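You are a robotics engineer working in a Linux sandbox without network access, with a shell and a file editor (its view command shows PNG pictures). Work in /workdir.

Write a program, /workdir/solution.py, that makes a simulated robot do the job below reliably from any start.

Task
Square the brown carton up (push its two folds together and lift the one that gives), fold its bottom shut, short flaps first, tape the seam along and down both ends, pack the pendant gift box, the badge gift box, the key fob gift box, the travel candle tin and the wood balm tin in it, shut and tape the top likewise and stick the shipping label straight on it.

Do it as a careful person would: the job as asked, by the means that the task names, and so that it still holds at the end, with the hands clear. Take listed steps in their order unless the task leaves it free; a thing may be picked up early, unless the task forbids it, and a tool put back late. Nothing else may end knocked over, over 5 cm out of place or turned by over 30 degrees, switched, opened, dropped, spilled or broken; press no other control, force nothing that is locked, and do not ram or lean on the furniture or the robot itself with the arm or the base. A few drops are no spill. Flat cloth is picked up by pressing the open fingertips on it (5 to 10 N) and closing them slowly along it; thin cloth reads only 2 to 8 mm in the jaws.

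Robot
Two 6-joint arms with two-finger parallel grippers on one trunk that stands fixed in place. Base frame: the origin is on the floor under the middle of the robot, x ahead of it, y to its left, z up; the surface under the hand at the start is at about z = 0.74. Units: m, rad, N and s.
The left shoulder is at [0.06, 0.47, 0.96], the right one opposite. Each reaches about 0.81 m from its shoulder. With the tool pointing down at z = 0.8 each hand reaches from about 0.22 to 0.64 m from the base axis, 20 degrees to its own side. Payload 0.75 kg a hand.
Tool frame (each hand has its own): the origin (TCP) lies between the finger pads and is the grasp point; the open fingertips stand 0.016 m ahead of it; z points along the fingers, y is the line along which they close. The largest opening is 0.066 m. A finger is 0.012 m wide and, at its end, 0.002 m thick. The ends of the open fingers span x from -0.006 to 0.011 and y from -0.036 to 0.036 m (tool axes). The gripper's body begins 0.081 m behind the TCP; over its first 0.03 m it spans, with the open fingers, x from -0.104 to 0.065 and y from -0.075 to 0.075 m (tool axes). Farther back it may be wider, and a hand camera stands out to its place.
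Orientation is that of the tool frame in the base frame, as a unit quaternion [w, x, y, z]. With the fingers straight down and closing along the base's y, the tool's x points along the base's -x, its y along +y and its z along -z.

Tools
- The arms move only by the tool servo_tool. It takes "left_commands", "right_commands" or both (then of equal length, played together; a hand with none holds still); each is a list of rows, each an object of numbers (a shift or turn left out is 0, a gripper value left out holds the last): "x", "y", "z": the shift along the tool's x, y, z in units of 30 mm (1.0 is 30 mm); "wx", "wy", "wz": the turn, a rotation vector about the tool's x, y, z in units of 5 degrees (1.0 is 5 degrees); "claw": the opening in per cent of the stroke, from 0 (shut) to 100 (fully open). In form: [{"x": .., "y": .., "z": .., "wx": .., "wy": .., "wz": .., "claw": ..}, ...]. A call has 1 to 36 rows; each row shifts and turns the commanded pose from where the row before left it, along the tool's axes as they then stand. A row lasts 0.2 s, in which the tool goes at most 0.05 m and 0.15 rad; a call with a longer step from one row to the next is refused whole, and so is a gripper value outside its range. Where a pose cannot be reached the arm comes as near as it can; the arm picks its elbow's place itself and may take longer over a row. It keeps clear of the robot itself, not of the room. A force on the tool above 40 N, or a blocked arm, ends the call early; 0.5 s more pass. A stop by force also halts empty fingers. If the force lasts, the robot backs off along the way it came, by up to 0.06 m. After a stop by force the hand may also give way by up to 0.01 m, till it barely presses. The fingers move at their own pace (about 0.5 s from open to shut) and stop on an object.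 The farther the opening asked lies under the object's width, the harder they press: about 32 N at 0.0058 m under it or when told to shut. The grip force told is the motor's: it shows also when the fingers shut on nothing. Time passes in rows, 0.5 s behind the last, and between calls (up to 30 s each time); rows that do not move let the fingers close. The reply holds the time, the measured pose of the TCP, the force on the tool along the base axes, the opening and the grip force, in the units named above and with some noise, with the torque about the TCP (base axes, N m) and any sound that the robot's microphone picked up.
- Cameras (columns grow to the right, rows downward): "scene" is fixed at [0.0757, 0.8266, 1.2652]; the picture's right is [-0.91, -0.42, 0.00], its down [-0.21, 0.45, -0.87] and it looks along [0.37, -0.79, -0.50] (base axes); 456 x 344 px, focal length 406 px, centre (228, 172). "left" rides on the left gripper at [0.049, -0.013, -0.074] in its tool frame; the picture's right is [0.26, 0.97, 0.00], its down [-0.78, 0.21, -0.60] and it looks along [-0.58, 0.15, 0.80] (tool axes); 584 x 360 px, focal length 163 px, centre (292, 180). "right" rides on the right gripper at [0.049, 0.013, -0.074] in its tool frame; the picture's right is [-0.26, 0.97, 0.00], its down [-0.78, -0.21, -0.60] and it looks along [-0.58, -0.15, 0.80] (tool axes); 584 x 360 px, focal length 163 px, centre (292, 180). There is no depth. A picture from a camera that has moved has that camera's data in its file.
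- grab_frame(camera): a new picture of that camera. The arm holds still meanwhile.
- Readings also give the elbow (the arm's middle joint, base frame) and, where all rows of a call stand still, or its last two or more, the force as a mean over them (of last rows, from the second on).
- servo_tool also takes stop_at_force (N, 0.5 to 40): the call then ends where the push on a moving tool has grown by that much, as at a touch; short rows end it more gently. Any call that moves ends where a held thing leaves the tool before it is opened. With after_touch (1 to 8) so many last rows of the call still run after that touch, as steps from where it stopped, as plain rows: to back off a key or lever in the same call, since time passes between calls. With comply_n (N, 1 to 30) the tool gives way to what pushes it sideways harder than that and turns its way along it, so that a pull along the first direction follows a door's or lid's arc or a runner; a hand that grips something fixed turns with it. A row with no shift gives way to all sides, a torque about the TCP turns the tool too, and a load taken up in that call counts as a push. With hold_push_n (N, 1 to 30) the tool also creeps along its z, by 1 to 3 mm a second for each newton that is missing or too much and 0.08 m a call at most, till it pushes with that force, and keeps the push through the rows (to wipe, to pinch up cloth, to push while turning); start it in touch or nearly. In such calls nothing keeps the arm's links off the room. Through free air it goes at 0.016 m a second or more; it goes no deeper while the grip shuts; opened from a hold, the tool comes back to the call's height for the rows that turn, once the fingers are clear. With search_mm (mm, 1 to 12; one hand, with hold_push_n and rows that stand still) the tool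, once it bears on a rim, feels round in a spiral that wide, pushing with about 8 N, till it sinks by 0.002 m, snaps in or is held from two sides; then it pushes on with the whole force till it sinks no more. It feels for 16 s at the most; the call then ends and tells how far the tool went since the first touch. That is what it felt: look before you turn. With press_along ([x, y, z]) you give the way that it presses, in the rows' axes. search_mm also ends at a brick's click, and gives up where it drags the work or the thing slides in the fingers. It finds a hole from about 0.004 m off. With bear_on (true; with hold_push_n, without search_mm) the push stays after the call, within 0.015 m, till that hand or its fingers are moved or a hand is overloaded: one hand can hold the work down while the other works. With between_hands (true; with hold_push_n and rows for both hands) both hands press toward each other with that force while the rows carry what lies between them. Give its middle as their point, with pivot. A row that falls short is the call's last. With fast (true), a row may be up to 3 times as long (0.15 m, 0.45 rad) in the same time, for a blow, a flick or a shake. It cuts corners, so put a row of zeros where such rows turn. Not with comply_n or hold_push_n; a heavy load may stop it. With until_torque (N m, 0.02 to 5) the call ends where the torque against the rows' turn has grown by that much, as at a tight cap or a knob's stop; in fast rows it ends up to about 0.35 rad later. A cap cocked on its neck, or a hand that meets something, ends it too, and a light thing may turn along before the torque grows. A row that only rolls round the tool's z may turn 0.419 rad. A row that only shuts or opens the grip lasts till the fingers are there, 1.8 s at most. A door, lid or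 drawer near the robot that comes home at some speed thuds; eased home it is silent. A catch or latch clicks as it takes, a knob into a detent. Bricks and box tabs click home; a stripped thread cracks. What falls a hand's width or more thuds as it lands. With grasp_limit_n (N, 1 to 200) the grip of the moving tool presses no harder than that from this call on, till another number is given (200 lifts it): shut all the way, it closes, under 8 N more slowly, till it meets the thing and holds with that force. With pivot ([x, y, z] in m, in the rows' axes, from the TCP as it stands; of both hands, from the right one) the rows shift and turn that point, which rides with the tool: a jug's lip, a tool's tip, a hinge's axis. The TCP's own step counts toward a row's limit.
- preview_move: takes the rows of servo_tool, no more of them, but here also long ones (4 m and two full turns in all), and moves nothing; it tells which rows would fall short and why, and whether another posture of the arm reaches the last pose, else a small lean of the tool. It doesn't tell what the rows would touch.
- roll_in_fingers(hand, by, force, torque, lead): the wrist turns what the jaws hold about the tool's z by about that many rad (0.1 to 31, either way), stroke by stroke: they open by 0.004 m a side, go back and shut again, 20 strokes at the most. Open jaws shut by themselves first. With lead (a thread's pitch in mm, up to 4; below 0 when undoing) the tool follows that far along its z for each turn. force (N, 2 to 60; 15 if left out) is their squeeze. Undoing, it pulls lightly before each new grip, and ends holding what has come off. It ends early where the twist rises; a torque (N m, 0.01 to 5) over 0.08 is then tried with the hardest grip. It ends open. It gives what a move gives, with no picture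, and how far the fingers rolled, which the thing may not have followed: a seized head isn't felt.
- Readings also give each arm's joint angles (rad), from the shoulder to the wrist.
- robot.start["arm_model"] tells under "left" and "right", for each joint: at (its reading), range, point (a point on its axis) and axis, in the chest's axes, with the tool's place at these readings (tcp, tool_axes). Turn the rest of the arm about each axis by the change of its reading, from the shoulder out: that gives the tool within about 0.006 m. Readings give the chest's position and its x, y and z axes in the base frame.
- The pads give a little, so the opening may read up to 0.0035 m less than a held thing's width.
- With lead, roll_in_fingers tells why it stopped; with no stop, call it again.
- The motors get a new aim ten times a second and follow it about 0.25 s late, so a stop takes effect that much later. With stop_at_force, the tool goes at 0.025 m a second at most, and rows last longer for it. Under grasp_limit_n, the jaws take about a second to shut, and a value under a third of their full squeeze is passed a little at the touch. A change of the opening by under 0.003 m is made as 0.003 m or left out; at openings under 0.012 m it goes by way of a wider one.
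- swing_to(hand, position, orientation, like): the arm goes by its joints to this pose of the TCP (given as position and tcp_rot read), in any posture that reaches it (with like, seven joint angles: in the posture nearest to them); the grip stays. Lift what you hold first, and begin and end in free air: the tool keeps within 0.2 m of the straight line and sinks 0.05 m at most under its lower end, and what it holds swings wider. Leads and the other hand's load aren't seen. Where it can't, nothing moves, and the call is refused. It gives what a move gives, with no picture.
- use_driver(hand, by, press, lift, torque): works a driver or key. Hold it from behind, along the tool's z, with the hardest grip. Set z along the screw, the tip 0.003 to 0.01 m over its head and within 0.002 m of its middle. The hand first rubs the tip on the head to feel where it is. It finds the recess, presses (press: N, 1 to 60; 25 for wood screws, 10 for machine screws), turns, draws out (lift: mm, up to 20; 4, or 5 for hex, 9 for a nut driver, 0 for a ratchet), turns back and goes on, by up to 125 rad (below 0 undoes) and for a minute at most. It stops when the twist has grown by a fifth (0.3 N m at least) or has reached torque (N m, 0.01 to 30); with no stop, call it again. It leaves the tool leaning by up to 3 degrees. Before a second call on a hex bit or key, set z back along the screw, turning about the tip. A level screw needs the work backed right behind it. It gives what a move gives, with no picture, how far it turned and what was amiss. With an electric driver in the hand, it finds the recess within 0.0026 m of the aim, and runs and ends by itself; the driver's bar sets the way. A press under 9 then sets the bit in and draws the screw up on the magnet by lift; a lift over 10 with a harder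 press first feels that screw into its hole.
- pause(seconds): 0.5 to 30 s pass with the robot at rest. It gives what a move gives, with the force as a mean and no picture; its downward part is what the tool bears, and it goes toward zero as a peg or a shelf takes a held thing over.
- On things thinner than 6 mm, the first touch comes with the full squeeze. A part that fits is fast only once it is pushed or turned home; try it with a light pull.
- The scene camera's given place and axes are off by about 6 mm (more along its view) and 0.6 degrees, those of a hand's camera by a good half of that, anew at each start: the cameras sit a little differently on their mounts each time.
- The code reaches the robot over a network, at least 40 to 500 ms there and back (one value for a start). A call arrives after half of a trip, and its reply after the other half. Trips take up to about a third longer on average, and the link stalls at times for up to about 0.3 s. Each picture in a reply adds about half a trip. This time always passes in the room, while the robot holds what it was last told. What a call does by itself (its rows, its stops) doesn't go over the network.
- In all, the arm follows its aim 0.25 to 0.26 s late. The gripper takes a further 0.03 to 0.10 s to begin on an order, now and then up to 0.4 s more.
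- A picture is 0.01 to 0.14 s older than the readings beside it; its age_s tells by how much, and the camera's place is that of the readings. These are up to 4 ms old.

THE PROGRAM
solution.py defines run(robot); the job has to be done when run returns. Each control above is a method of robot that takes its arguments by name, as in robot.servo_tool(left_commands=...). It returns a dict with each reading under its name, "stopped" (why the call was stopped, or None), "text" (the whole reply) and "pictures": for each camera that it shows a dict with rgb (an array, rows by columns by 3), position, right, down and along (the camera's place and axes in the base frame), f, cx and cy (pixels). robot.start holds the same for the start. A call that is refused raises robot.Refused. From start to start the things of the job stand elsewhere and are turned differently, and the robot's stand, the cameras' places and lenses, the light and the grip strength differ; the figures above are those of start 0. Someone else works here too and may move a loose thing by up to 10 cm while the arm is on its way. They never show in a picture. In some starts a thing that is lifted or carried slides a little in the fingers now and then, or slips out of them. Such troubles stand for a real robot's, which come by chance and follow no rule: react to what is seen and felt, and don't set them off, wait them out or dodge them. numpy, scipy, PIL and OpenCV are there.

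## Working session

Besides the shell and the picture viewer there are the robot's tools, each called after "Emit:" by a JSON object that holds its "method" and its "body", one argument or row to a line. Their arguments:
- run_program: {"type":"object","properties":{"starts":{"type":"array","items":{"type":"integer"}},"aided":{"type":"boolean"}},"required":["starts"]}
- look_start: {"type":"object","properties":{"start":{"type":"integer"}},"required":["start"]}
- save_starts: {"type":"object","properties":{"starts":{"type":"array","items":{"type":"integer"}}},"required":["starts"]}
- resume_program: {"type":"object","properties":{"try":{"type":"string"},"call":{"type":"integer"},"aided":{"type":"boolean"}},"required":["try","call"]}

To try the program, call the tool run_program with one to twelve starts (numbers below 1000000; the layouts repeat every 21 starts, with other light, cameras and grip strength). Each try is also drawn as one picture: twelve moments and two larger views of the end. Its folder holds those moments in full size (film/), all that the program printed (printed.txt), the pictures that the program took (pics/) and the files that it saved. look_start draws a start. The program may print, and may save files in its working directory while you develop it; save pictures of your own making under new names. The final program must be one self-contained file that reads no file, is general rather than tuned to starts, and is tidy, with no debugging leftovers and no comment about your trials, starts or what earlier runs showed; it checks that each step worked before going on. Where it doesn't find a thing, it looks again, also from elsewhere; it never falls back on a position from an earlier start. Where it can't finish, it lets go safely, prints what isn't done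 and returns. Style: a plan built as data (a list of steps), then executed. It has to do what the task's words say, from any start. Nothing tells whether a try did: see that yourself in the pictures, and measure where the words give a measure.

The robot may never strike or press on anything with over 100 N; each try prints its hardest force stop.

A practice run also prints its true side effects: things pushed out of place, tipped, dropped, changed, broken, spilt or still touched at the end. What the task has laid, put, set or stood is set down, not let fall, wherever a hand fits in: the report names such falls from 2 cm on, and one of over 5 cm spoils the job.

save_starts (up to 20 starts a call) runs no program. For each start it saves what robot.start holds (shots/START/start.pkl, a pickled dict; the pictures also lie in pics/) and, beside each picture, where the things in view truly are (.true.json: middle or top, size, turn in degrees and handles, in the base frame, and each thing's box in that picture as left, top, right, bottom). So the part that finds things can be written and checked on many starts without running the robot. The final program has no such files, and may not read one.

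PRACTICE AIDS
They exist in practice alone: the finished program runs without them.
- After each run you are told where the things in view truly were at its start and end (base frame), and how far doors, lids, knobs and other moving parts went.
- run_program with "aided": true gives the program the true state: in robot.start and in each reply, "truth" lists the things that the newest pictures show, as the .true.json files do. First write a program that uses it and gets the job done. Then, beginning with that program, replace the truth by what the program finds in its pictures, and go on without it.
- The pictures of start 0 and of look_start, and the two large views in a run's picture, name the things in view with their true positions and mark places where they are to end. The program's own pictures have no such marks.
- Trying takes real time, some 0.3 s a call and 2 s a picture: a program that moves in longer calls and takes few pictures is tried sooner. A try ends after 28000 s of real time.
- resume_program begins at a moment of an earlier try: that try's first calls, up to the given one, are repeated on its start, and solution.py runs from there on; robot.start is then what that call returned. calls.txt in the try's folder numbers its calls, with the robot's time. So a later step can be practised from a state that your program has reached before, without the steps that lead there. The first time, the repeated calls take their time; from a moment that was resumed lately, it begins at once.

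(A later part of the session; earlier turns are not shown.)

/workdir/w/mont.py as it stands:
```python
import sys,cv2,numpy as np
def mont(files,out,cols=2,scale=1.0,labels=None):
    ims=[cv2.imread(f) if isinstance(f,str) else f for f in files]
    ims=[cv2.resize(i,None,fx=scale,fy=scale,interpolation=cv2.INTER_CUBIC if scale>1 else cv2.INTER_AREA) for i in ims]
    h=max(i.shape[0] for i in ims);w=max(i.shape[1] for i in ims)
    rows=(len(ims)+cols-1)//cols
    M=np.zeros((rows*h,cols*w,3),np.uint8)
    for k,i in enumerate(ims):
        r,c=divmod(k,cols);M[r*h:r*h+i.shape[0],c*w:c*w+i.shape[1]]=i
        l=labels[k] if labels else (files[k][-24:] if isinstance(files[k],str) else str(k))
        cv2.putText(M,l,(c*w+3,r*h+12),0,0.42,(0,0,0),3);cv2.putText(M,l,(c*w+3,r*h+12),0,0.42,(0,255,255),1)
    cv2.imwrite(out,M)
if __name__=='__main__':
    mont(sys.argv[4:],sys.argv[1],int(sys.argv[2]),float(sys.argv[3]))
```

```bash
cd /workdir; cat w/src/7_* w/src/8_*
```

```text
# ---------------------------------------------------------------- turning and folding

STANDING = TABLE + 0.051 + FLAP
SEATED = TABLE + 0.051 + BOARD / 2
ON_ITS_SIDE = TABLE + WIDTH / 2 + BOARD
SHORT_RIM, LONG_RIM = 0.0475, 0.051
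TOP, END = LONG_RIM + BOARD / 2, (LENGTH + BOARD) / 2


def level(x, y, z, yaw=0):
    return shift(x, y, z) @ turn(Z, yaw)


def slew(job, end):
    """Bring the shut carton to another place on the table."""
    for _ in range(3):
        drag(job, job.carton.deck(), end, 0.092, TOP, 5)
        watch(job)
        track(job)
        distance, angle = apart(job.carton.deck(), end)
        if distance < 0.015 and angle < 0.1:
            return
    raise Trouble("the carton does not follow the fingers")


def roll(job, first, last, grip, end, top):
    """Take the carton between both hands by its end walls, and set it down at `end` with its top facing `top`.

    The hands roll from `first` to `last`: at 0 their cameras face the robot, at 90 upward.
    Their fingertips are apart across the carton's width, which keeps it square, and nearly
    at right angles to the walls, where they hold best.
    """
    rig, before, start = job.rig, job.carton, job.carton.deck()

    def done():
        return along(job.carton.pose, Z) @ top > 0.7

    def hands(frame, t, play=0, squeeze=0):
        angle = first + t * (last - first)
        tilt = 9 * sin(angle)
        return both(lambda s: tip(vec(grip[0], s * (END + play), grip[1]),
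                                  pointing(vec(sin(tilt), -s * cos(tilt), 0), -X), -s * squeeze * Y)
                    .moved(frame @ turn(Y, angle)))

    def aloft(frame):
        return shift(0, 0, 0.905 - frame[2, 3]) @ frame

    if done():
        return
    rig.travel(hands(shift(0.11 * Z) @ start, 0, 0.035), claw=100)
    rig.move(hands(shift(0.03 * Z) @ start, 0, 0.018), hands(start, 0, 0.014))
    rig.settle(*HANDS)
    rig.move(hands(start, 0), hands(start, 0, 0, 10), step=0.004)
    try:
        rig.move(*[hands(blend(aloft(start), aloft(end), t), t, 0, 10) for t in np.linspace(0, 1, 13)], step=0.015)
    except Blocked:
        rig.move(hands(aloft(start), 0, 0, 10), hands(start, 0, 0, 10), step=0.01)
        raise
    rig.move(hands(shift(0.012 * Z) @ end, 1, 0, 10), step=0.012)
    rig.move(hands(shift(-0.002 * Z) @ end, 1, 0, 10), step=0.004)
    rig.move(*[hands(end, 1, 0, squeeze) for squeeze in (8, 6, 4, 2, 0)], hands(end, 1, 0.014), step=0.002)
    rig.move(hands(shift(0.02 * Z) @ end, 1, 0.025), hands(shift(0.11 * Z) @ end, 1, 0.045))
    job.carton = replace(before, pose=end @ turn(Y, last - first) @ inv(start) @ before.pose, squared=88)
    watch(job)
    track(job, guesses=[job.carton, before], squared=4)
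    if not done():
        raise Trouble("the carton has slipped from the hands")


def fold_short_flaps(job, to):
    """Push both short flaps in and crease them in the jaws, so that they stay in.

    While the hands hold the end walls they take the carton to `to`.
    """
    rig, deck = job.rig, job.carton.deck()

    def pushing(angle, radius, tilt, gap=0.003):
        inward, height = radius * sin(angle) - gap * cos(angle), radius * cos(angle) + gap * sin(angle)
        return both(lambda s: tip(vec(0, s * (LENGTH / 2 - inward), SHORT_RIM + height), leaning(s, tilt)).moved(deck))

    def astride(inward, height, tilt, frame=deck):
        return both(lambda s: tip(vec(0, s * (LENGTH / 2 - inward), SHORT_RIM + height), leaning(s, tilt)).moved(frame))

    rig.travel(pushing(-20, 0.1, 45), claw=0)
    rig.move(pushing(-15, 0.06, 55))
    rig.move(*[pushing(a, 0.055, 55 - 0.3 * a) for a in range(0, 91, 10)],
             *[pushing(a, 0.05, 28 - (a - 90) / 4) for a in range(100, 131, 10)], step=0.012)
    rig.move(*[pushing(a, 0.05, 22) for a in range(120, 50, -15)], astride(0.016, 0.045, 8))
    rig.move(astride(0.016, 0.03, 8), claw=85)
    rig.move(astride(0.016, -0.042, 8), step=0.01)
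    rig.move(astride(0.008, -0.042, 5), claw=40)
    rig.move(astride(0.004, -0.042, 2), claw=10)
    if min(rig.reading[hand + "_grip_force"] for hand in HANDS) < 4:
        raise Trouble("a short flap is not in the jaws")
    rig.move(astride(0.005, -0.042, 6), claw=22)
    rig.move(*[astride(0.005, -0.042 + 0.012 * sin(180 * t) ** 0.5, 6, blend(deck, to, t)) for t in np.linspace(0.05, 0.95, 10)],
             astride(0.005, -0.042, 6, to), step=0.015)
    rig.move(astride(0.016, -0.035, 10, to), claw=85)
    rig.move(astride(0.016, 0.03, 22, to), step=0.015)
    rig.move({hand: tip(apply(rig.goal(hand).pose, TIP) + Z * 0.075, homeward(hand, rig.goal(hand).pose, 40)) for hand in HANDS})
    job.carton = replace(job.carton.folded(SHORT, 98), pose=to @ inv(deck) @ job.carton.pose)
    watch(job)
    track(job, squared=3)


def on_long_flap(side, angle, radius, gap):
    """A point off the outer face of the far (1) or near (-1) long flap."""
    inward, height = radius * sin(angle) - gap * cos(angle), radius * cos(angle) + gap * sin(angle)
    return vec(side * (WIDTH / 2 + 0.001 - inward), 0, LONG_RIM + height)


def fold_long_flaps(job):
    """Push both long flaps in at once; they spring back half way."""
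    rig, deck, start = job.rig, job.carton.deck(), min(job.carton.long_flaps().max(), 10)
    ways = {1: tilted(DOWN, 52, 50), -1: tilted(DOWN, 210, 42)}

    def pushing(angle, force=0, out=0):
        radius, slope = np.interp(angle, (-45, 0, 35, 90), (0.068, 0.064, 0.063, 0.056)) + out, max(angle, 0)
        return both(lambda s: tip(on_long_flap(s, angle, radius, 0.004), ways[s],
                                  -force * vec(s * cos(slope), 0, sin(slope))).moved(deck))

    def bending(angle):
        return pushing(angle, min(0.55 * (angle - start + 2), np.interp(angle, (25, 65, 90), (7, 4, 5))))

    rig.travel(pushing(start / 2 - 12, out=0.075), pushing(start - 14, out=0.035), claw=0)
    rig.move(pushing(start - 10))
    rig.settle(*HANDS)
    rig.move(*map(bending, np.linspace(start - 2, 35, 8)), step=0.008)
    rig.move(*map(bending, (50, 65, 80, 90)), pushing(90, 10), step=0.008)
    rig.move(pushing(80), pushing(60), pushing(40, out=0.007), pushing(25, out=0.037), step=0.012)
    job.carton = job.carton.folded(LONG, 49)
    watch(job)
    track(job, squared=2, flaps=(8, 0))
    if job.carton.long_flaps().min() < 35:
        raise Trouble("a long flap still stands up")


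def spread_long_flaps(job):
    """Bend both long flaps out, to make room for a hand in the carton."""
    rig, deck = job.rig, job.carton.deck()
    ways = {1: tilted(turn(Z, 90) @ DOWN, 124, 36), -1: tilted(turn(Z, -90) @ DOWN, 289, 33)}

    def pushing(angle, radius, force=0):
        return both(lambda s: tip(on_long_flap(s, angle, radius, -0.004), ways[s],
                                  force * vec(s * cos(angle), 0, sin(angle)), PAD * vec(1, -1, 1)).moved(deck))

    rig.travel(pushing(6, 0.11), claw=100)
    rig.move(pushing(10, 0.06))
    rig.settle(*HANDS)
    rig.move(*[pushing(angle, 0.06, force) for angle, force in ((0, 0), (-8, 4), (-20, 6), (-35, 6), (-50, 6), (-65, 5), (-80, 5))], step=0.008)
    rig.move(*[pushing(angle, 0.06) for angle in (-65, -45, -25)], pushing(-10, 0.11), step=0.012)
    job.carton = job.carton.folded(LONG, -40)
    watch(job)
    track(job, flaps=(12, 0))
    if job.carton.long_flaps().max() > -22:
        raise Trouble("a long flap still stands up")


# ---------------------------------------------------------------- taping

GRIP = shift(0.05, 0, -0.005) @ axes(X, -Y, -Z) @ turn(Y, 35)
GUN_HULL = np.vstack([drum(*ROLLER[:2], ROLLER_RADIUS, (-0.029, 0.025))[0], TAPE_ROLL.corners,
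                      block((0.06, 0.2), (-0.02, 0.03), (-0.029,))])


def gun_goal(job, gun, push=0 * Z):
    """The right hand's goal that puts the gun at this pose.

    A gun that has cocked in the jaws is left so, and only its roller is brought to its place.
    """
    cocked = turn_about(ROLLER, Z, -np.degrees(np.arcsin(job.gun_in_tool[1, 0])))
    return Goal(gun @ cocked @ inv(job.gun_in_tool), np.array(push, float), apply(job.gun_in_tool, ROLLER))


def reared(lying, t, lift=0):
    """The gun on its way from lying flat (t = 0) to standing on its roller (t = 1).

    It swings to the right of the forearm's line meanwhile, to keep the wrist from passing through straight.
    """
    swing = np.clip(heading(place(lying) - SHOULDER["right"]) - 33 - heading(lying[:3, 0]), -50, -10)
    gun = lying @ turn_about(HUB, Z, swing * t) @ shift(ROLLER) @ turn(Y, 45 * t) @ turn(X, 55 * t ** 3) @ shift(-ROLLER)
    return shift(0, 0, TABLE + lift - apply(gun, GUN_HULL)[:, 2].min()) @ gun


def see_gun(job):
    """Bring the gun's pose in the hand up to date."""
    rig, known = job.rig, job.gun_in_tool
    if rig.gap("right") < 0.012:
        raise Trouble("the tape gun has slipped from the hand")
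    result = fit_world([rig.look("right")], [HANDLE_AND_HUB], lambda x: rig.tool("right") @ nudge(x) @ known,
                       (0.003, 0.002, 0.003, 0.02, 0.08, 0.08), reaches=(40, 30, 20, 12, 6, 4, 4))
    if result.hits < 40:
        raise Trouble("the tape gun is not in the hand as it should be")
    job.gun_in_tool = nudge(result.x) @ known


def take_gun(job):
    """Grip the handle and rear the gun up on its roller, since it would twist out if lifted flat."""
    rig, arm = job.rig, job.rig.arms["right"]
    lying = approach(job, "right", GUN, lambda pose: Goal(shift(0.09 * Z) @ pose @ GRIP))
    if job.gun_home is None or apart(lying, job.gun_home)[0] > 0.03:
        job.gun_home = lying
    rig.move({"right": Goal(shift(0.03 * Z) @ lying @ GRIP)}, claw=62)
    rig.settle("right")
    rig.move({"right": Goal(lying @ GRIP)}, step=0.01)
    rig.settle("right")
    rig.grip("right", 0)
    if not 0.015 < rig.gap("right") < 0.026:
        raise Trouble("the hand has missed the tape gun")
    job.gun_in_tool, job.put_back["right"] = inv(rig.tool("right")) @ lying, put_gun_back
    see_gun(job)
    arm.weight, arm.weight_at = GUN_WEIGHT / 2, apply(job.gun_in_tool, GUN_BALANCE)
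    rig.move(*[{"right": gun_goal(job, reared(lying, t, 0.002 * t))} for t in np.linspace(0.1, 1, 10)], swivel=0.05)
    arm.weight = GUN_WEIGHT
    rig.move({"right": gun_goal(job, reared(lying, 1, 0.05))})
    see_gun(job)


def put_gun_back(job):
    rig, arm, lying = job.rig, job.rig.arms["right"], job.gun_home
    see_gun(job)
    rig.move({"right": gun_goal(job, reared(lying, 1, 0.05))}, step=0.025)
    see_gun(job)
    rig.move({"right": gun_goal(job, reared(lying, 1, 0.002))}, step=0.012)
    arm.weight = GUN_WEIGHT / 2
    rig.move(*[{"right": gun_goal(job, reared(lying, t, 0.002 * t))} for t in np.linspace(0.9, 0.1, 9)], swivel=0.05)
    see_gun(job)
    rig.move({"right": gun_goal(job, lying)}, swivel=0.05)
    arm.weight = 0
    job.put_back.clear()
    rig.grip("right", 70)
    rig.nudge(right=vec(-0.01, 0, 0.09))


@dataclass(frozen=True)
class Spot:
    """A point of the tape's way, in the carton's level frame, and how far the gun leans ahead there.

    `facing` is 0 on the first end wall, 90 on top and 180 on the last.
    """
    along_seam: float
    height: float
    facing: float
    lean: float

    def point(self):
        return vec(0, self.along_seam, self.height)

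    def normal(self):
        return vec(0, -cos(self.facing), sin(self.facing))


FIRST_WALL = [Spot(-END, TOP - depth, 0, lean) for depth, lean in ((0.044, -56), (0.026, -62), (0.008, -64))]
FIRST_EDGE = [Spot(-END, TOP, facing, lean) for facing, lean in ((0, -62), (30, -42), (60, -21), (90, 0))]
SEAM = [Spot(s, TOP, 90, max(0, 100 * s)) for s in np.linspace(-0.1, 0.1, 11)]
LAST_EDGE = [Spot(END, TOP, facing, lean) for facing, lean in ((90, 10), (120, 27), (150, 44), (180, 60))]
LAST_WALL = [Spot(END, TOP - depth, 180, 60) for depth in (0.007, 0.026, 0.044)]


def rolling(job, spot, force=0, clear=0):
    """The stage with the roller pressed on a spot, or held clear of it."""
    deck, roller = job.carton.deck(), spot.point() + spot.normal() * (ROLLER_RADIUS + 0.001 + clear)
    gun = deck @ shift(roller) @ turn(X, -spot.lean) @ axes(-Z, -Y, -X) @ shift(-ROLLER)
    return {"right": gun_goal(job, gun, along(deck, -force * spot.normal()))}


def dab(job, spot):
    """Press the roller on a spot of a wall till the tape is heard to run or the gun gives in the jaws."""
    rig = job.rig
    rig.move(rolling(job, spot, clear=0.008), step=0.01, swivel=0.06)
    see_gun(job)
    rig.move(rolling(job, spot, clear=0.008))
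    rig.settle("right")
    rig.heard("rip")
    gap, aim = rig.gap("right"), spot
    for force in (1, 2, 3, 3, 4, 4, 5, 5, 6, 7):
        rig.move(rolling(job, aim, force), step=0.004)
        too_high = aim.height + rig.miss("right")[2] - spot.height
        if rig.heard("rip"):
            break
        if rig.gap("right") > gap + 0.0004:
            print('COCK', end='')
            break
        aim = replace(aim, height=aim.height - 0.6 * too_high)
    print("%.0f/f%d" % ((TOP - spot.height - too_high) * 1e3, force), end=" ")
    rig.move(rolling(job, aim), rolling(job, aim, clear=0.008), step=0.008)


def stroke(job, spots):
    """Roll the tape on along the top."""
    rig = job.rig
    rig.move(rolling(job, spots[0], clear=0.008), step=0.015)
    see_gun(job)
    rig.move(rolling(job, spots[0], clear=0.008))
    rig.settle("right")
    rig.move(rolling(job, spots[0]), rolling(job, spots[0], 6), step=0.004)
    rig.move(*[rolling(job, spot, 6) for spot in spots[1:]], step=0.007)
    rig.move(rolling(job, spots[-1]), rolling(job, spots[-1], clear=0.008), step=0.008)


def hold_seam(job):
    """Press both long flaps down, one with each finger of the left hand."""
    rig, deck = job.rig, job.carton.deck()

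    def holding(height, force=0):
        way = pointing(vec(0, -sin(36), -cos(36)), Y)
        return {"left": tip(vec(0, 0.07, TOP + height), way, -Z * force).moved(deck)}

    rig.travel(holding(0.1), claw=90)
    rig.move(holding(0.06))
    rig.settle("left")
    rig.move(holding(0.04, 4), holding(0.002, 12), holding(0.002, 22), step=0.008)
    if abs(rig.miss("left")[2]) > 0.012:
        raise Trouble("the long flaps do not lie flat")


def hold_flap(job):
    """Move the left hand out of the gun's way, to press on the far flap alone."""
    rig, deck = job.rig, job.carton.deck()

    def holding(height, force=0):
        way = pointing(tilted(DOWN, 50, 48)[:3, 2], -X)
        return {"left": tip(vec(0.058, 0.02, TOP + height), way, -Z * force).moved(deck)}

    rig.nudge(left=along(deck, vec(0, 0, 0.001)))
    rig.nudge(left=along(deck, vec(0.01, 0.03, 0.05)))
    rig.travel(holding(0.05), claw=0)
    rig.move(holding(0.002), holding(0.002, 18), step=0.012)


def cut(job):
    """Tip the gun back, so that the tape lies over the blade, and draw it away till the tape parts."""
    rig, spot = job.rig, Spot(END, TOP - 0.05, 180, 35)
    rig.heard("snap")
    rig.move(rolling(job, spot, clear=0.025), step=0.01, swivel=0.05)
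    for height in (0.05, 0.08, 0.11):
        rig.move(rolling(job, replace(spot, height=TOP + height), clear=0.025), step=0.015)
        if rig.heard("snap"):
            return


def lay_strip(job):
    """Lay a strip up one end wall, along the seam and down the other."""
    rig, waiting = job.rig, Spot(-END - 0.06, TOP + 0.02, 90, 0)
    locate(job, GUN, ["right"])
    hold_seam(job)
    take_gun(job)
    rig.move(rolling(job, waiting), step=0.025)
    rig.move(rolling(job, FIRST_WALL[0], clear=0.025), step=0.025)
    for spot in FIRST_WALL:
        dab(job, spot)
    rig.move(*[rolling(job, spot, clear=0.01) for spot in FIRST_EDGE], swivel=0.035)
    stroke(job, SEAM[:6])
    hold_flap(job)
    stroke(job, SEAM[4:])
    rig.move(*[rolling(job, spot, clear=0.01) for spot in LAST_EDGE], swivel=0.06)
    for spot in LAST_WALL:
        dab(job, spot)
    cut(job)
    rig.nudge(left=Z * 0.001)
    rig.nudge(left=vec(0, 0.1, 0.06))
    rig.travel({"left": REST})
    rig.move(rolling(job, SEAM[5], clear=0.04), rolling(job, waiting), step=0.025)
    put_gun_back(job)
    rig.travel({"right": REST}, claw=100)


def is_taped(job):
    """Look at the seam from both ends; tape shows as a change of colour from the card beside it."""
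    watch(job)
    views = track(job, HANDS, [job.carton.folded(LONG, angle) for angle in (90, 49)], flaps=(5, 0))
    if job.carton.long_flaps().min() < 80:
        return False
    rig, deck = job.rig, job.carton.deck()
    rig.travel({"left": tip(vec(0, 0.16, 0.1), pointing(vec(0, -0.4, -1), -Z)).moved(deck),
                "right": tip(vec(0, -0.17, 0.1), pointing(vec(0.5, 0.5, -1), -Z)).moved(deck)})
    views += [rig.look(hand) for hand in HANDS]
    watch(job)

    def taped(spot, view):
        point = spot.point() - Z * 0.006 * (spot.facing != 90)
        if along(deck, spot.normal()) @ unit(place(view.pose) - apply(deck, point)) < 0.15:
            return False
        pixels = view.pixel(view.local(apply(deck, point + block((-0.045, -0.012, 0.012, 0.045), (0,), (0,)))))[None]
        colours = np.array([sample(image, pixels)[0] for image in (view.u, view.v, np.log(view.bright))])
        change = norm(colours[:, 1:3].mean(1) - colours[:, ::3].mean(1))
        return change > 0.15 and colours[2].min() > -1.2

    return all([any([taped(spot, view) for view in views]) for spot in FIRST_WALL + SEAM + LAST_WALL])


def tape(job):
    lay_strip(job)
    if not is_taped(job):
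        raise Trouble("the tape does not stick all the way")
```

```bash
cd /workdir; cat w/src/8a_* w/src/8b_* w/src/9_*; cat w/dev.py; cat w/sq.py; cat w/lg.py; cat w/lib.py | head -60; cat w/mk.py
```

```text
# ---------------------------------------------------------------- packing

FLOOR, CARRY = -0.048, 0.22
# The hand in the frame of a thing's foot. It leans toward its camera, and so fits into the carton.
PINCH = shift(0.013 * Z) @ DOWN @ turn(Y, -22) @ shift(-TIP[0], 0, -0.008)
HAND_HULL = np.vstack([block((-0.002, 0.008), (-0.033, 0.033), (0.016,)), block((-0.007, 0.014), (-0.04, 0.04), (0,)),
                       block((-0.01, 0.018), (-0.05, 0.05), (-0.02, -0.045)), block((-0.02, 0.02), (-0.078, 0.078), (-0.075,)),
                       block((0.062,), (-0.03, 0, 0.03), (-0.071, -0.091)), block((0.03,), (0,), (-0.12, -0.15))])


def best_pinch(job, hand, thing, pose):
    """The frame of the thing's foot, turned so that hand and arm have the most room."""
    others = [other.outline(job.places[other.name]) for other in THINGS
              if other is not thing and job.places.get(other.name) is not None]
    others = np.vstack(others + [CARTON.points(job.carton.corners())])

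    def room(foot):
        try:
            joints = [job.rig.arms[hand].solve(shift(0, 0, lift) @ foot @ PINCH, REST) for lift in (0, 0.08)]
        except Trouble:
            return -1
        gap = norm(apply(foot @ PINCH, HAND_HULL)[:, None] - others, axis=2).min()
        ease = min(min(q[4] / 0.4, (q[2] - 0.6) / 0.4, (2.9 - abs(q[5])) / 0.4) for q in joints)
        return min(gap / 0.025, ease, 1) - 0.03 * abs(joints[0][5])

    return max((pose @ shift(0, 0, -thing.height) @ turn(Z, yaw) for yaw in range(0, 360, thing.symmetry)), key=room)


def holds(rig, hand, thing):
    return abs(rig.gap(hand) - thing.width + 0.001) < 0.005


def set_back(job, hand, thing, grip):
    rig = job.rig
    if holds(rig, hand, thing):
        rig.nudge(**{hand: Z * max(0, 0.97 - place(rig.goal(hand).pose)[2])})
        carry(rig, hand, shift(CARRY * Z) @ grip)
        rig.move({hand: Goal(grip)}, step=0.012)


def carry(rig, hand, pose):
    """Turn the wrist first and travel then, so that the hand keeps its height."""
    q = rig.arms[hand].solve(pose)
    rig.travel({hand: np.r_[rig.arms[hand].q[:5], q[5]]}, {hand: q})


def pick(job, thing):
    """Take a thing from the table; returns the hand that has it."""
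    rig = job.rig
    hand = "left" if locate(job, thing)[1, 3] > 0 else "right"
    pose = approach(job, hand, thing, lambda pose: Goal(shift(0.08 * Z) @ best_pinch(job, hand, thing, pose) @ PINCH))
    grip = best_pinch(job, hand, thing, pose) @ PINCH
    rig.travel({hand: Goal(shift(0.045 * Z) @ grip)}, claw=min(100, (thing.width + 0.014) / 0.00066))
    rig.settle(hand)
    share, seen = thing.match(rig.look(hand), pose); print('   low %.2f %.0f' % (share, apart(seen, pose)[0] * 1e3), end='')
    if share < 0.4 or apart(seen, pose)[0] > 0.008:
        raise Trouble(f"the {thing.name} has been moved")
    rig.move({hand: Goal(grip)}, step=0.01)
    if rig.miss(hand)[2] > 0.009:
        raise Trouble(f"a finger has come down on the {thing.name}")
    rig.settle(hand)
    rig.grip(hand, 0, limit=10)
    if not holds(rig, hand, thing):
        raise Trouble(f"the hand has missed the {thing.name}")
    job.put_back[hand] = partial(set_back, hand=hand, thing=thing, grip=grip)
    rig.move({hand: Goal(shift(0.03 * Z) @ grip)}, step=0.008)
    rig.move({hand: Goal(shift(CARRY * Z) @ grip)})
    return hand


def pack(job, thing, berth):
    """Set a thing down with its foot at `berth` in the carton's level frame."""
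    rig = job.rig
    hand = pick(job, thing)

    def at_height(z, lean=0):
        pose = job.carton.deck() @ berth @ PINCH
        pose = shift(0, 0, z - pose[2, 3]) @ pose
        return {hand: Goal(turn_about(place(pose), X, -SIDE[hand] * lean) @ pose)}

    carry(rig, hand, at_height(0.985, 25)[hand].pose)
    if not holds(rig, hand, thing):
        raise Trouble(f"the {thing.name} has slipped from the hand")
    track(job)
    foot = job.carton.deck() @ berth
    goal = foot @ PINCH
    rig.move(at_height(0.97, 20), at_height(0.885))
    rig.settle(hand)
    rig.move({hand: Goal(shift(0.012 * Z) @ goal)}, step=0.012)
    rig.settle(hand)
    rig.move({hand: Goal(shift(-0.002 * Z) @ goal)}, step=0.004)
    rig.grip(hand, min(100, (thing.width + 0.01) / 0.00066))
    job.put_back.clear()
    job.places[thing.name] = None
    rig.move(at_height(0.885), step=0.012)
    packed = thing.shows(rig.look(hand), foot @ shift(0, 0, thing.height)); item(job, thing, hand)
    rig.move(at_height(0.985, 25))
    rig.travel({hand: REST}, claw=100)
    if not packed:
        raise Trouble(f"the {thing.name} is not in its place in the carton")


# ---------------------------------------------------------------- the label

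NIP, NIP_TILT = vec(0, -0.041, 0), 25
# How far the fingertips are ahead of their place at the flat label, and above it, while it peels off or rolls on.
PEEL = [(0.001, 0.008), (0.002, 0.02), (0.007, 0.035), (0.013, 0.048), (0.019, 0.058), (0.019, 0.075)]
# The label as it hangs from the fingertips, in level axes.
DROOP = [(-0.0145, 0.007), (0.02, -0.009), (0.036, -0.02), (0.079, -0.057)]
HANGING = Shape("white", [(np.array([(x, y, z) for y, z in pair for x in (-LABEL_HALF[0], LABEL_HALF[0])]),
                           [(0, 1), (0, 2), (1, 3), (2, 3)]) for pair in zip(DROOP, DROOP[1:])], 0.004)


def nipping(label, ahead=0, above=0):
    """The stage with one left finger under the label's free end and the other on it."""
    return {"left": tip(NIP + vec(0, ahead, above), pointing(vec(0, cos(NIP_TILT), -sin(NIP_TILT)), X)).moved(label)}


def pressing(label, x, y, above=0, force=0):
    """The stage with the right fingertips on a point of the label, or over it."""
    return {"right": tip(apply(label, vec(x, y, above)), tilted(label @ axes(-Y, -X, -Z), -90, 32), -Z * force)}


def slide_out(job, label):
    """Open the left hand a little and draw it from under the label."""
    job.rig.move(nipping(label, 0.003, 0.012), claw=20, grasp_limit_n=200)
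    job.put_back.clear()
    job.rig.move(nipping(label, -0.035, 0.012), step=0.003)
    job.rig.move(nipping(label, -0.06, 0.15))


def return_label(job, label):
    job.rig.nudge(left=Z * 0.08)
    job.rig.travel(nipping(label, 0, 0.14))
    job.rig.move(*[nipping(label, *point) for point in reversed(PEEL)], step=0.005)
    slide_out(job, label)


def take_label(job):
    """Take the label by the end that stands out from the feeder, and peel it off."""
    rig = job.rig
    label = approach(job, "left", LABEL,
                     lambda pose: tip(apply(pose, vec(0, -0.05, 0.08)), homeward("left", shift(place(pose)) @ DOWN, 30)))
    rig.travel({"left": REST})
    rig.swing("left", rig.arms["left"].solve(nipping(label, -0.03, 0.13)["left"].pose, -vec(*REST)))
    rig.move(nipping(label, -0.04, 0.06))
    share, label = LABEL.match(rig.look("left"), label); print("   feeder %.2f" % share, end="")
    if share < 0.6:
        raise Trouble("the label is not where it is expected")
    rig.move(nipping(label, -0.035), claw=45)
    rig.settle("left")
    rig.move(nipping(label), nipping(label, 0.001, 0.005), step=0.008)
    rig.settle("left")
    rig.grip("left", 0, limit=15)
    job.put_back["left"] = partial(return_label, label=label)
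    rig.move(*[nipping(label, *point) for point in PEEL], step=0.005)
    rig.move(nipping(label, 0, 0.14))


def aim_label(job, label):
    """Bring the hanging label over its place; returns the frame that the fingers have to go by for that."""
    rig, aim, hover = job.rig, label, label @ shift(NIP + vec(0, *PEEL[-1]))
    rig.travel(nipping(label, 0, 0.14))
    rig.travel(pressing(label, 0, 0.1, 0.07), claw=100)
    for _ in range(4):
        rig.move(nipping(aim, *PEEL[-1]))
        rig.settle("left")
        result = fit_world([rig.look("right")], [HANGING], lambda x: shift(x[3] * Z) @ slide(hover, x), (0.012, 0.012, 8, 0.004))
        print("   hanging", result.x * vec(1e3, 1e3, 1, 1e3), "%.2f" % result.share)
        if result.share < 0.55:
            raise Trouble("the label is not in the hand")
        if norm(result.x[:2]) < 0.003 and abs(result.x[2]) < 1:
            break
        aim = hover @ inv(slide(hover, result.x)) @ aim
    return aim


def see_label(job, expected):
    """Where the label lies on the carton."""
    job.rig.move(pressing(expected, 0, 0.07, 0.08), claw=100)
    result = fit_world([job.rig.look("right")], [PAPER], lambda x: slide(expected, x), (0.012, 0.012, 6))
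    print("   lying", result.x * vec(1e3, 1e3, 1), "%.2f" % result.share)
    if result.share < 0.6:
        raise Trouble("the label does not lie flat on the carton")
    return slide(expected, result.x)


def press(job, label, points):
    job.rig.move(pressing(label, *points[0], 0.02), claw=0)
    job.rig.move(*[pressing(label, *point, above, force) for point in points
                   for above, force in ((0.005, 0), (0, 0), (0, 8), (0, 8), (0, 0), (0.005, 0))], step=0.012)


def lay_label(job, berth):
    """Roll the label on from its far end, and hold it down while the finger under it slides out."""
    rig = job.rig
    take_label(job)
    track(job, ("right", "scene"))
    label = job.carton.deck() @ berth
    aim = aim_label(job, label)
    rig.move(*[nipping(aim, *point) for point in reversed(PEEL)], step=0.004)
    press(job, label, [(0, 0.045), (0, 0.025)])
    rig.move(pressing(label, 0, 0.005, 0.005), pressing(label, 0, 0.005), pressing(label, 0, 0.005, 0, 8), step=0.008)
    slide_out(job, aim)
    rig.move(pressing(label, 0, 0.005), pressing(label, 0, 0.005, 0.02), step=0.008)
    rig.swing("left", vec(*REST))


def press_label(job, berth):
    """Press the label down all over, from the middle outward."""
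    label = see_label(job, job.carton.deck() @ berth)
    columns = zip((0.0095, -0.0095, -0.0285, 0.0285), (1, -1, 1, -1))
    press(job, label, [(x, way * y) for x, way in columns for y in np.linspace(0.0475, -0.0475, 6)])
    job.rig.move(pressing(label, 0, 0, 0.08))
    watch(job)
    track(job)
    on_top = inv(job.carton.deck()) @ see_label(job, job.carton.deck() @ berth); lab(job, "right")
    job.rig.travel(dict.fromkeys(HANDS, REST))
    if abs(wrap(heading(on_top[:3, 0]), 180)) > 5 or (abs(apply(on_top, PAPER.corners)) > (0.082, END, 1)).any():
        raise Trouble("the label does not lie straight on the top")


# ---------------------------------------------------------------- the plan

LABEL_PLACE = level(0.031, 0, TOP, 180)
PLAN = [
    ("look round and calibrate the arms", survey),
    ("square the carton up", square_up),
    ("stand it bottom up", roll, 0, 90, (-0.035, 0.028), level(0.39, 0, STANDING), -Z),
    ("fold the bottom's short flaps", fold_short_flaps, level(0.425, -0.075, STANDING, 46)),
    ("fold the bottom's long flaps", fold_long_flaps),
    ("tape the bottom", tape),
    ("turn the carton straight", slew, level(0.41, 0, STANDING)),
    ("lay it on its side", roll, 90, 0, (-0.035, 0.028), level(0.345, 0.02, ON_ITS_SIDE), X),
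    ("stand it on its bottom", roll, 9, -81, (0.026, 0.034), level(0.36, 0.045, SEATED), Z),
    ("open the top wide", spread_long_flaps),
    ("pack the pendant gift box", pack, PENDANT, level(0.036, 0, FLOOR)),
    ("pack the badge gift box", pack, BADGE, level(-0.036, 0, FLOOR, 180)),
    ("pack the key fob gift box", pack, KEY_FOB, level(-0.028, 0, FLOOR + 2 * BADGE.height, 180)),
    ("pack the travel candle tin", pack, CANDLE, level(0.04, 0, FLOOR + 2 * PENDANT.height)),
    ("pack the wood balm tin", pack, BALM, level(-0.019, 0.004, FLOOR + 2 * (BADGE.height + KEY_FOB.height), 90)),
    ("fold the top's short flaps", fold_short_flaps, level(0.425, -0.075, SEATED, 46)),
    ("fold the top's long flaps", fold_long_flaps),
    ("tape the top", tape),
    ("lay the label on", lay_label, LABEL_PLACE),
    ("press the label down", press_label, LABEL_PLACE),
]


def withdraw(job, hand):
    """Open a hand where it is, lift it clear of the work and bring it to rest."""
    rig = job.rig
    rig.arms[hand].weight = 0
    rig.swing(hand, rig.joints(hand))
    rig.grip(hand, 100)
    with suppress(Trouble):
        rig.nudge(**{hand: along(rig.goal(hand).pose, -0.015 * Z)})
        while rig.goal(hand).pose[2, 3] < 1:
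            rig.nudge(**{hand: 0.04 * Z})
    rig.swing(hand, vec(*REST))


def let_go(job):
    """Put back what the hands hold, and bring them clear; a hand that holds nothing goes first."""
    put_back = dict(job.put_back)
    for hand in sorted(HANDS, key=lambda hand: hand in put_back):
        with suppress(Trouble, job.rig.robot.Refused):
            if hand in put_back:
                put_back[hand](job)
        with suppress(Trouble, job.rig.robot.Refused):
            withdraw(job, hand)
    job.put_back.clear()


def carry_out(job, name, action, *arguments):
    """Try a step up to three times; tells whether it worked."""
    for attempt in range(3):
        try:
            if attempt and job.carton is not None and job.carton.squared > 30:
                watch(job)
                track(job, squared=3, flaps=(8, 0))
            action(job, *arguments)
            return True
        except (Trouble, job.rig.robot.Refused) as why:
            print(f"Could not {name}: {why}."); failed(job, why)
            let_go(job)
    return False


def run(robot):
    job = Job(robot)
    for number, step in enumerate(PLAN):
        if not carry_out(job, *step):
            print("Not done:", "; ".join(name for name, *_ in PLAN[number:]))
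            return
    print("The carton is packed, taped and labelled.")

# ======== development tail
import pickle, base64, zlib, traceback
np.set_printoptions(suppress=True,linewidth=200,precision=1)
class Spy:
    def __init__(s,r,n=0): s.r=r;s.n=n;s.start=r.start;s.Refused=r.Refused;s.T={};s.seen=[];s.log=[];s.packed=set()
    def __getattr__(s,k):
        def f(**a):
            s.n+=1
            o=getattr(s.r,k)(**a)
            for l in o['text'].splitlines():
                if l.startswith('heard') and HEAR: print('    #',s.n,l)
                elif 'short' in l or 'meet' in l: print('    #',s.n,'TEXT',l[:200])
            if o.get('stopped'): print('    #',s.n,'STOP',o['stopped'][11:85])
            for t in o.get('truth') or ():
                p=s.T.get(t['name'])
                if p and t['name'] not in s.packed and 'carton' not in t['name'] and 'leaflet' not in t['name'] and t['centre'][2]<p['centre'][2]+.003>t['centre'][2]-.003>p['centre'][2]-.006 and (t['centre'][2]<.765 or 'feeder' in t['name']) and norm(np.subtract(p['centre'],t['centre']))>.006: print('    # MOVED',t['name'][:9],p['n'],I(p['centre']),p['yaw'],'->',s.n,I(t['centre']),t['yaw'])
            if o.get('truth'): s.seen=o['truth'];s.T.update({t['name']:dict(t,n=s.n) for t in o['truth']})
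            return o
        return f
HEAR=False
_play=Rig.play
def play(self,tracks,claw=None,**o):
    _play(self,tracks,claw,**o)
    for h in tracks:
        a=self.arms[h];self.robot.log.append(dict(n=self.robot.n,h=h,q=a.q,got=self.joints(h),slack=a.slack,trim=a.trim.copy(),push=a.goal.push,w=a.weight,F=self.reading[h+'_wrist_force'],gap=round(self.gap(h)*1e3,1),gf=self.reading[h+'_grip_force'],truth={t['name']:t for t in self.robot.seen if 'flap' not in t['name']},sent=inverse(h,a.sent,a.q)+a.offset))
Rig.play=play
_look=Rig.look
def look(self,c):
    v=_look(self,c);v.n=self.robot.n;VIEWS.append(dict(n=v.n,camera=c,pose=v.pose,white=v.white,focal=v.focal,centre=v.centre,truth=self.robot.seen,tool={h:self.tool(h) for h in HANDS},gap={h:self.gap(h) for h in HANDS},rgb=v.rgb));return v
Rig.look=look;VIEWS=[]
PARTS={'':(0,-.076,0),'back wall':(0,.076,0),'left wall':(.11,0,0),'right wall':(-.11,0,0)}
for e,s_ in(('bottom',-1),('top',1)): PARTS.update({f'front {e} flap':(0,-.076,s_*.051),f'back {e} flap':(0,.076,s_*.051),f'left {e} flap':(.11,0,s_*.047),f'right {e} flap':(-.11,0,s_*.047)})
def st(job,tag=''):
    r=job.rig;print('  ',r.robot.n,tag,*[f"{h[0]} miss {r.miss(h)*1e3} {np.degrees(rotvec(r.tool(h)@inv(r.goal(h).pose)))} F {np.array(r.reading[h+'_wrist_force'])} g{r.gap(h)*1e3:.0f}" for h in HANDS])
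def truth(job,*cams,tag=''):
    r=job.rig;n0=r.robot.n
    for c in cams: r.look(c)
    T={k:t for k,t in r.robot.T.items() if t['n']>(n0 if cams else n0-4)};o=[];P=[];Q=[];wall=None
    for n,t in T.items():
        k=n[13:]
        if n.startswith('brown carton') and k in PARTS:
            P.append(PARTS[k]);Q.append(t['pivot'] if 'flap' in k else t['centre'])
            if 'flap' in k and abs(t['now'])>1.5: o.append(''.join(w[0] for w in k.split()[:2])+' %.0f'%t['now'])
            if 'wall' in k: wall=t['now'] if 'back' not in k else 180-t['now']
    s=''
    if wall is not None and wall>80 and wall<100 and len(P)>2:
        P,Q=np.array(P),np.array(Q);M=np.eye(4);M[:3,:3]=Rotation.align_vectors(Q-Q.mean(0),P-P.mean(0))[0].as_matrix();M[:3,3]=Q.mean(0)-M[:3,:3]@P.mean(0);job.true=M
        s=f'c {I(place(M))} y{heading(M[:3,0])-90:.0f}'
        if job.carton: s+=f' e {I(place(inv(Carton(M,90).deck())@job.carton.deck()))} {wrap(heading(job.carton.pose[:3,0])-heading(M[:3,0])):.1f}'
    elif 'brown carton' in T:
        t=T['brown carton'];s=f"front {t['centre']} yaw {t['yaw']+90} tilt {t['tilt']}"
        if job.carton: s+=f" est {apply(job.carton.pose,vec(0,-.076,0))*1e3} {heading(job.carton.pose[:3,0])-90:.1f} {job.carton.squared:.0f}"
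    print(' >>',r.robot.n,tag,s,'w',wall,*[a for a in o if not a.endswith((' 90',' 97',' 98'))])
def I(v): return ','.join('%.0f'%(a*1e3) for a in v)
def gun(job,*cams,tag=''):
    from scipy.optimize import least_squares
    r=job.rig
    for c in cams: r.look(c)
    t=r.robot.T.get('red tape gun')
    if not t or t['n']<r.robot.n-2: print('   no gun');return
    est=r.tool('right')@job.gun_in_tool;c,h=np.array(t['centre']),np.array(t['handles'][0])
    def res(w):
        G=spin(w)@attitude(est);return np.r_[(along(G,vec(.0938,.0169,0))-(c-h))*1000,np.degrees(np.arccos(np.clip(G[2,2],-1,1)))-t['tilt'],w*2]
    G=shift(h)@spin(least_squares(res,np.zeros(3)).x)@attitude(est);D=inv(Carton(job.true,90).deck() if hasattr(job,'true') else job.carton.deck());L=D@G
    print('   G',r.robot.n,tag,'at',I(apply(L,ROLLER)-Z*TOP),'e-t',I(apply(D@est,ROLLER)-apply(L,ROLLER)),'t%.0f l%.0f y%.0f'%(np.degrees(np.arctan2(-L[1,0],-L[2,0])),np.degrees(np.arcsin(L[2,2])),np.degrees(np.arcsin(L[1,2]))),'miss',I(along(D,r.miss('right'))),'F',I(along(D,np.array(r.reading['right_wrist_force']))/1e3),'g%.1f'%(r.gap('right')*1e3))
    job.truegun=G
def item(job,thing,hand):
    t=job.rig.robot.T.get(thing.name);job.rig.robot.packed.add(thing.name)
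    if not t or t['n']<job.rig.robot.n: print('     not seen');return
    c=np.array(t['centre']);tool=job.rig.tool(hand)
    print(' I',thing.name[:5],'t',t['tilt'],I(apply(inv(Carton(job.true,90).deck()),c)) if hasattr(job,'true') else '',end='')
def checkpoint(job,name):
    r=job.rig;spy=r.robot;r.robot=None;rd=r.reading;r.reading={k:v for k,v in rd.items() if k.startswith(HANDS)}
    d={k:v for k,v in vars(job).items()}
    pickle.dump((spy.n,pack(d)),open(f'state_{name}.pkl','wb'));r.robot=spy
def pack(o):
    if isinstance(o,dict): return {k:pack(v) for k,v in o.items()}
    if isinstance(o,(list,tuple)): return type(o)(pack(v) for v in o)
    if type(o).__name__ in globals() and hasattr(o,'__dict__') and not isinstance(o,type): return {'__c':type(o).__name__,**pack(vars(o))}
    return o
def unpack(o):
    if isinstance(o,dict):
        d={k:unpack(v) for k,v in o.items() if k!='__c'}
        if '__c' not in o: return d
        x=object.__new__(globals()[o['__c']]);vars(x).update(d);return x
    if isinstance(o,(list,tuple)): return type(o)(unpack(v) for v in o)
    return o
def run(robot):
    if STATE:
        n,d=pickle.loads(zlib.decompress(base64.b64decode(STATE)));job=object.__new__(Job);vars(job).update(FRESH());vars(job).update(unpack(d));job.rig.robot=Spy(robot,n)
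    else: job=Job(Spy(robot))
    try:
        for number,step in list(enumerate(PLAN))[FIRST:LAST+1]:
            if not carry_out(job,*step): print('GAVE UP');break
            print(f' [{number}]',end='');checkpoint(job,number+1)
            if AFTER and number in (1,3,8,14,15,19): truth(job)
        if 'extra' in globals(): extra(job)
    except Exception as e: print('FAILED at call',job.rig.robot.n,type(e).__name__,e,[f'{f.name}:{f.lineno}' for f in traceback.extract_tb(e.__traceback__)[1:]]);truth(job,'scene')
    pickle.dump(job.rig.robot.log,open('log.pkl','wb'));pickle.dump(VIEWS,open('views.pkl','wb'))
def failed(job,e):
    print('   FAILED at call',job.rig.robot.n,[f'{f.name}:{f.lineno}' for f in traceback.extract_tb(e.__traceback__)[1:]]);truth(job,'scene')
def FRESH(): return dict(put_back={},places={},gun_in_tool=None,gun_home=None)
AFTER=True

def lab(job,*cams,tag=''):
    r=job.rig
    for c in cams: r.look(c)
    t,f=r.robot.T.get('shipping label'),r.robot.T.get('label feeder')
    print('   L',r.robot.n,tag,*([I(t['centre']),'yaw',t['yaw'],'tilt',t['tilt'],'size',I(t['size']),'z',I(t['foot_top_z'])] if t and t['n']>r.robot.n-len(cams) else ['unseen']),'feeder',*([I(f['centre']),f['yaw']] if f else []),'tip',I(apply(r.tool('left'),TIP)),'miss',I(r.miss('left')),'F',I(np.array(r.reading['left_wrist_force'])/1e3),'g%.1f'%(r.gap('left')*1e3))
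exec(open('/workdir/w/lib.py').read())
for run in sys.argv[1:]:
    d=glob.glob(f'/workdir/runs/{run}*')[0];L=pickle.load(open(d+'/log.pkl','rb'))
    ks=[i for i,e in enumerate(L) if e['h']=='left' and abs(e['push'][2]+4)<.01 and norm(e['push'][:2])<.01 and e['n']<130 and e['gap']<3]
    for k in ks:
        l,r=L[k],L[k+1];T=l.get('truth',{}).get('brown carton')
        if not T: print(run,'no truth');continue
        F=shift(vec(*T['centre']))@turn(Z,T['yaw']+90)
        tl=apply(inv(F)@forward('left',l['got']),TIP);tr=apply(inv(F)@forward('right',r['got']),PAD)
        print(run,l['n'],'L',(tl*1e3).round(1),'R',(tr*1e3).round(1),'missL',((place(forward('left',l['got']))-place(forward('left',l['q'])))*1e3).round(1),'missR',((place(forward('right',r['got']))-place(forward('right',r['q'])))*1e3).round(1),'next',L[k+2]['n'])
exec(open('/workdir/w/lib.py').read())
run,a,b=sys.argv[1],int(sys.argv[2]),int(sys.argv[3]);hs=sys.argv[4] if len(sys.argv)>4 else 'lr'
d=glob.glob(f'/workdir/runs/{run}*')[0]
tm={int(l.split()[0]):float(l.split()[1]) for l in open(d+'/calls.txt') if l[0].isdigit()}
for e in pickle.load(open(d+'/log.pkl','rb')):
    if a<=e['n']<=b and e['h'][0] in hs:
        T=forward(e['h'],e['got']);G=forward(e['h'],e['q'])
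        print(e['n'],tm.get(e['n']),e['h'][0],(place(T)*1e3).round(),'miss',((place(T)-place(G))*1e3).round(),np.degrees(rotvec(T@inv(G))).round(1),'push',np.round(e['push'],0),'F',np.round(e['F'],0),e.get('gap',''))
import glob,pickle,time,sys,os
for f in sorted(glob.glob('/workdir/w/src/*.py')): exec(compile(open(f).read(),f,'exec'))
np.set_printoptions(suppress=True,linewidth=200,precision=2)
sys.path.insert(0,'/workdir/w')
from mont import mont
def j6(q): return np.array([q[i] for i in(0,1,3,4,5,6)])
def mkview(pic,cam,white,joints=None):
    v=View(pic,white);v.camera=cam
    if cam!='scene': v.joints=inverse(cam,v.told@inv(MOUNT[cam]),joints) if 0 else joints;v.in_tool=inv(forward(cam,joints))@v.told
    return v
def overlay(v,shape,C,edge=None,scale=1):
    im=cv2.resize(v.rgb[...,::-1],None,fx=scale,fy=scale,interpolation=cv2.INTER_CUBIC)
    P=shape.points(C)
    for p in v.pixel(P[P[:,2]>.015]): cv2.circle(im,tuple(np.clip((p+.5)*scale,-9,9999).astype(int).tolist()),0,(255,0,0))
    if edge is not None:
        for p in edge: cv2.circle(im,tuple(((p+.5)*scale).astype(int).tolist()),1,(0,255,0))
    return im
BODY=np.vstack([block((-.002,.008),(-.035,.035),(.016,)),block((-.02,.02),(-.078,.078),(-.071,-.096)),block((.04,.062),(-.03,.03),(-.071,-.091)),block((-.115,0),(-.02,.02),(-.094,-.139)),block((-.03,.03),(-.03,.03),(-.2,))])
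def loadviews(run):
    out=[]
    for d in pickle.load(open(glob.glob(f'/workdir/runs/{run}*')[0]+'/views.pkl','rb')):
        P=d['pose'];v=View(dict(rgb=d['rgb'],position=P[:3,3],right=P[:3,0],down=P[:3,1],along=P[:3,2],f=d['focal'],cx=d['centre'][0]+.5,cy=d['centre'][1]+.5),d['white'])
        v.camera=d['camera'];v.n=d['n'];v.truth={t['name']:t for t in d['truth']};v.tool=d['tool'];v.gap=d['gap'];out.append(v)
    return out
def rectify(v,T,xs,ys,res=.0005,grid=.02,gamma=.8):
    us=np.arange(*xs,res);ws=np.arange(ys[1],ys[0],-res);U,W=np.meshgrid(us,ws)
    uv=v.pixel(v.local(apply(T,np.dstack([U,W,0*U])))).astype(np.float32)
    im=cv2.remap((255*(v.rgb[...,::-1]/255.)**gamma).astype(np.uint8),uv[...,0],uv[...,1],cv2.INTER_CUBIC)
    for u in np.arange(np.ceil(xs[0]/grid)*grid,xs[1]-res,grid):
        i=int((u-xs[0])/res);im[::5,i]=(255,0,0);cv2.putText(im,'%d'%round(u*1000),(i-12,25),0,.35,(0,0,0),1)
    for w in np.arange(np.ceil(ys[0]/grid)*grid,ys[1],grid):
        i=min(int((ys[1]-w)/res),len(ws)-1);im[i,::5]=(255,0,0);cv2.putText(im,'%d'%round(w*1000),(0,i),0,.35,(0,0,0),1)
    return im
"""mk.py LAST [run state first] < extra"""
import sys,glob,zlib,base64,pickle,os
src=''.join(open(f).read() for f in sorted(glob.glob('/workdir/w/src/*.py')))
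if sys.argv[1]=='final': open('/workdir/solution.py','w').write(src);sys.exit()
last=int(sys.argv[1]);state='';first=0
if len(sys.argv)>2:
    d=glob.glob(f'/workdir/runs/{sys.argv[2]}*')[0];b=open(f'{d}/state_{sys.argv[3]}.pkl','rb').read();state=base64.b64encode(zlib.compress(b)).decode()
    first=int(sys.argv[4] if len(sys.argv)>4 else sys.argv[3]) if (len(sys.argv)>4 or sys.argv[3].isdigit()) else 99;print('resume',os.path.basename(d),'call',pickle.loads(b)[0])
extra='' if sys.stdin.isatty() else sys.stdin.read()
s=src+open('/workdir/w/dev.py').read()+f'STATE={state!r};FIRST={first};LAST={last}\n'+extra
compile(s,'s','exec');open('/workdir/solution.py','w').write(s)
```

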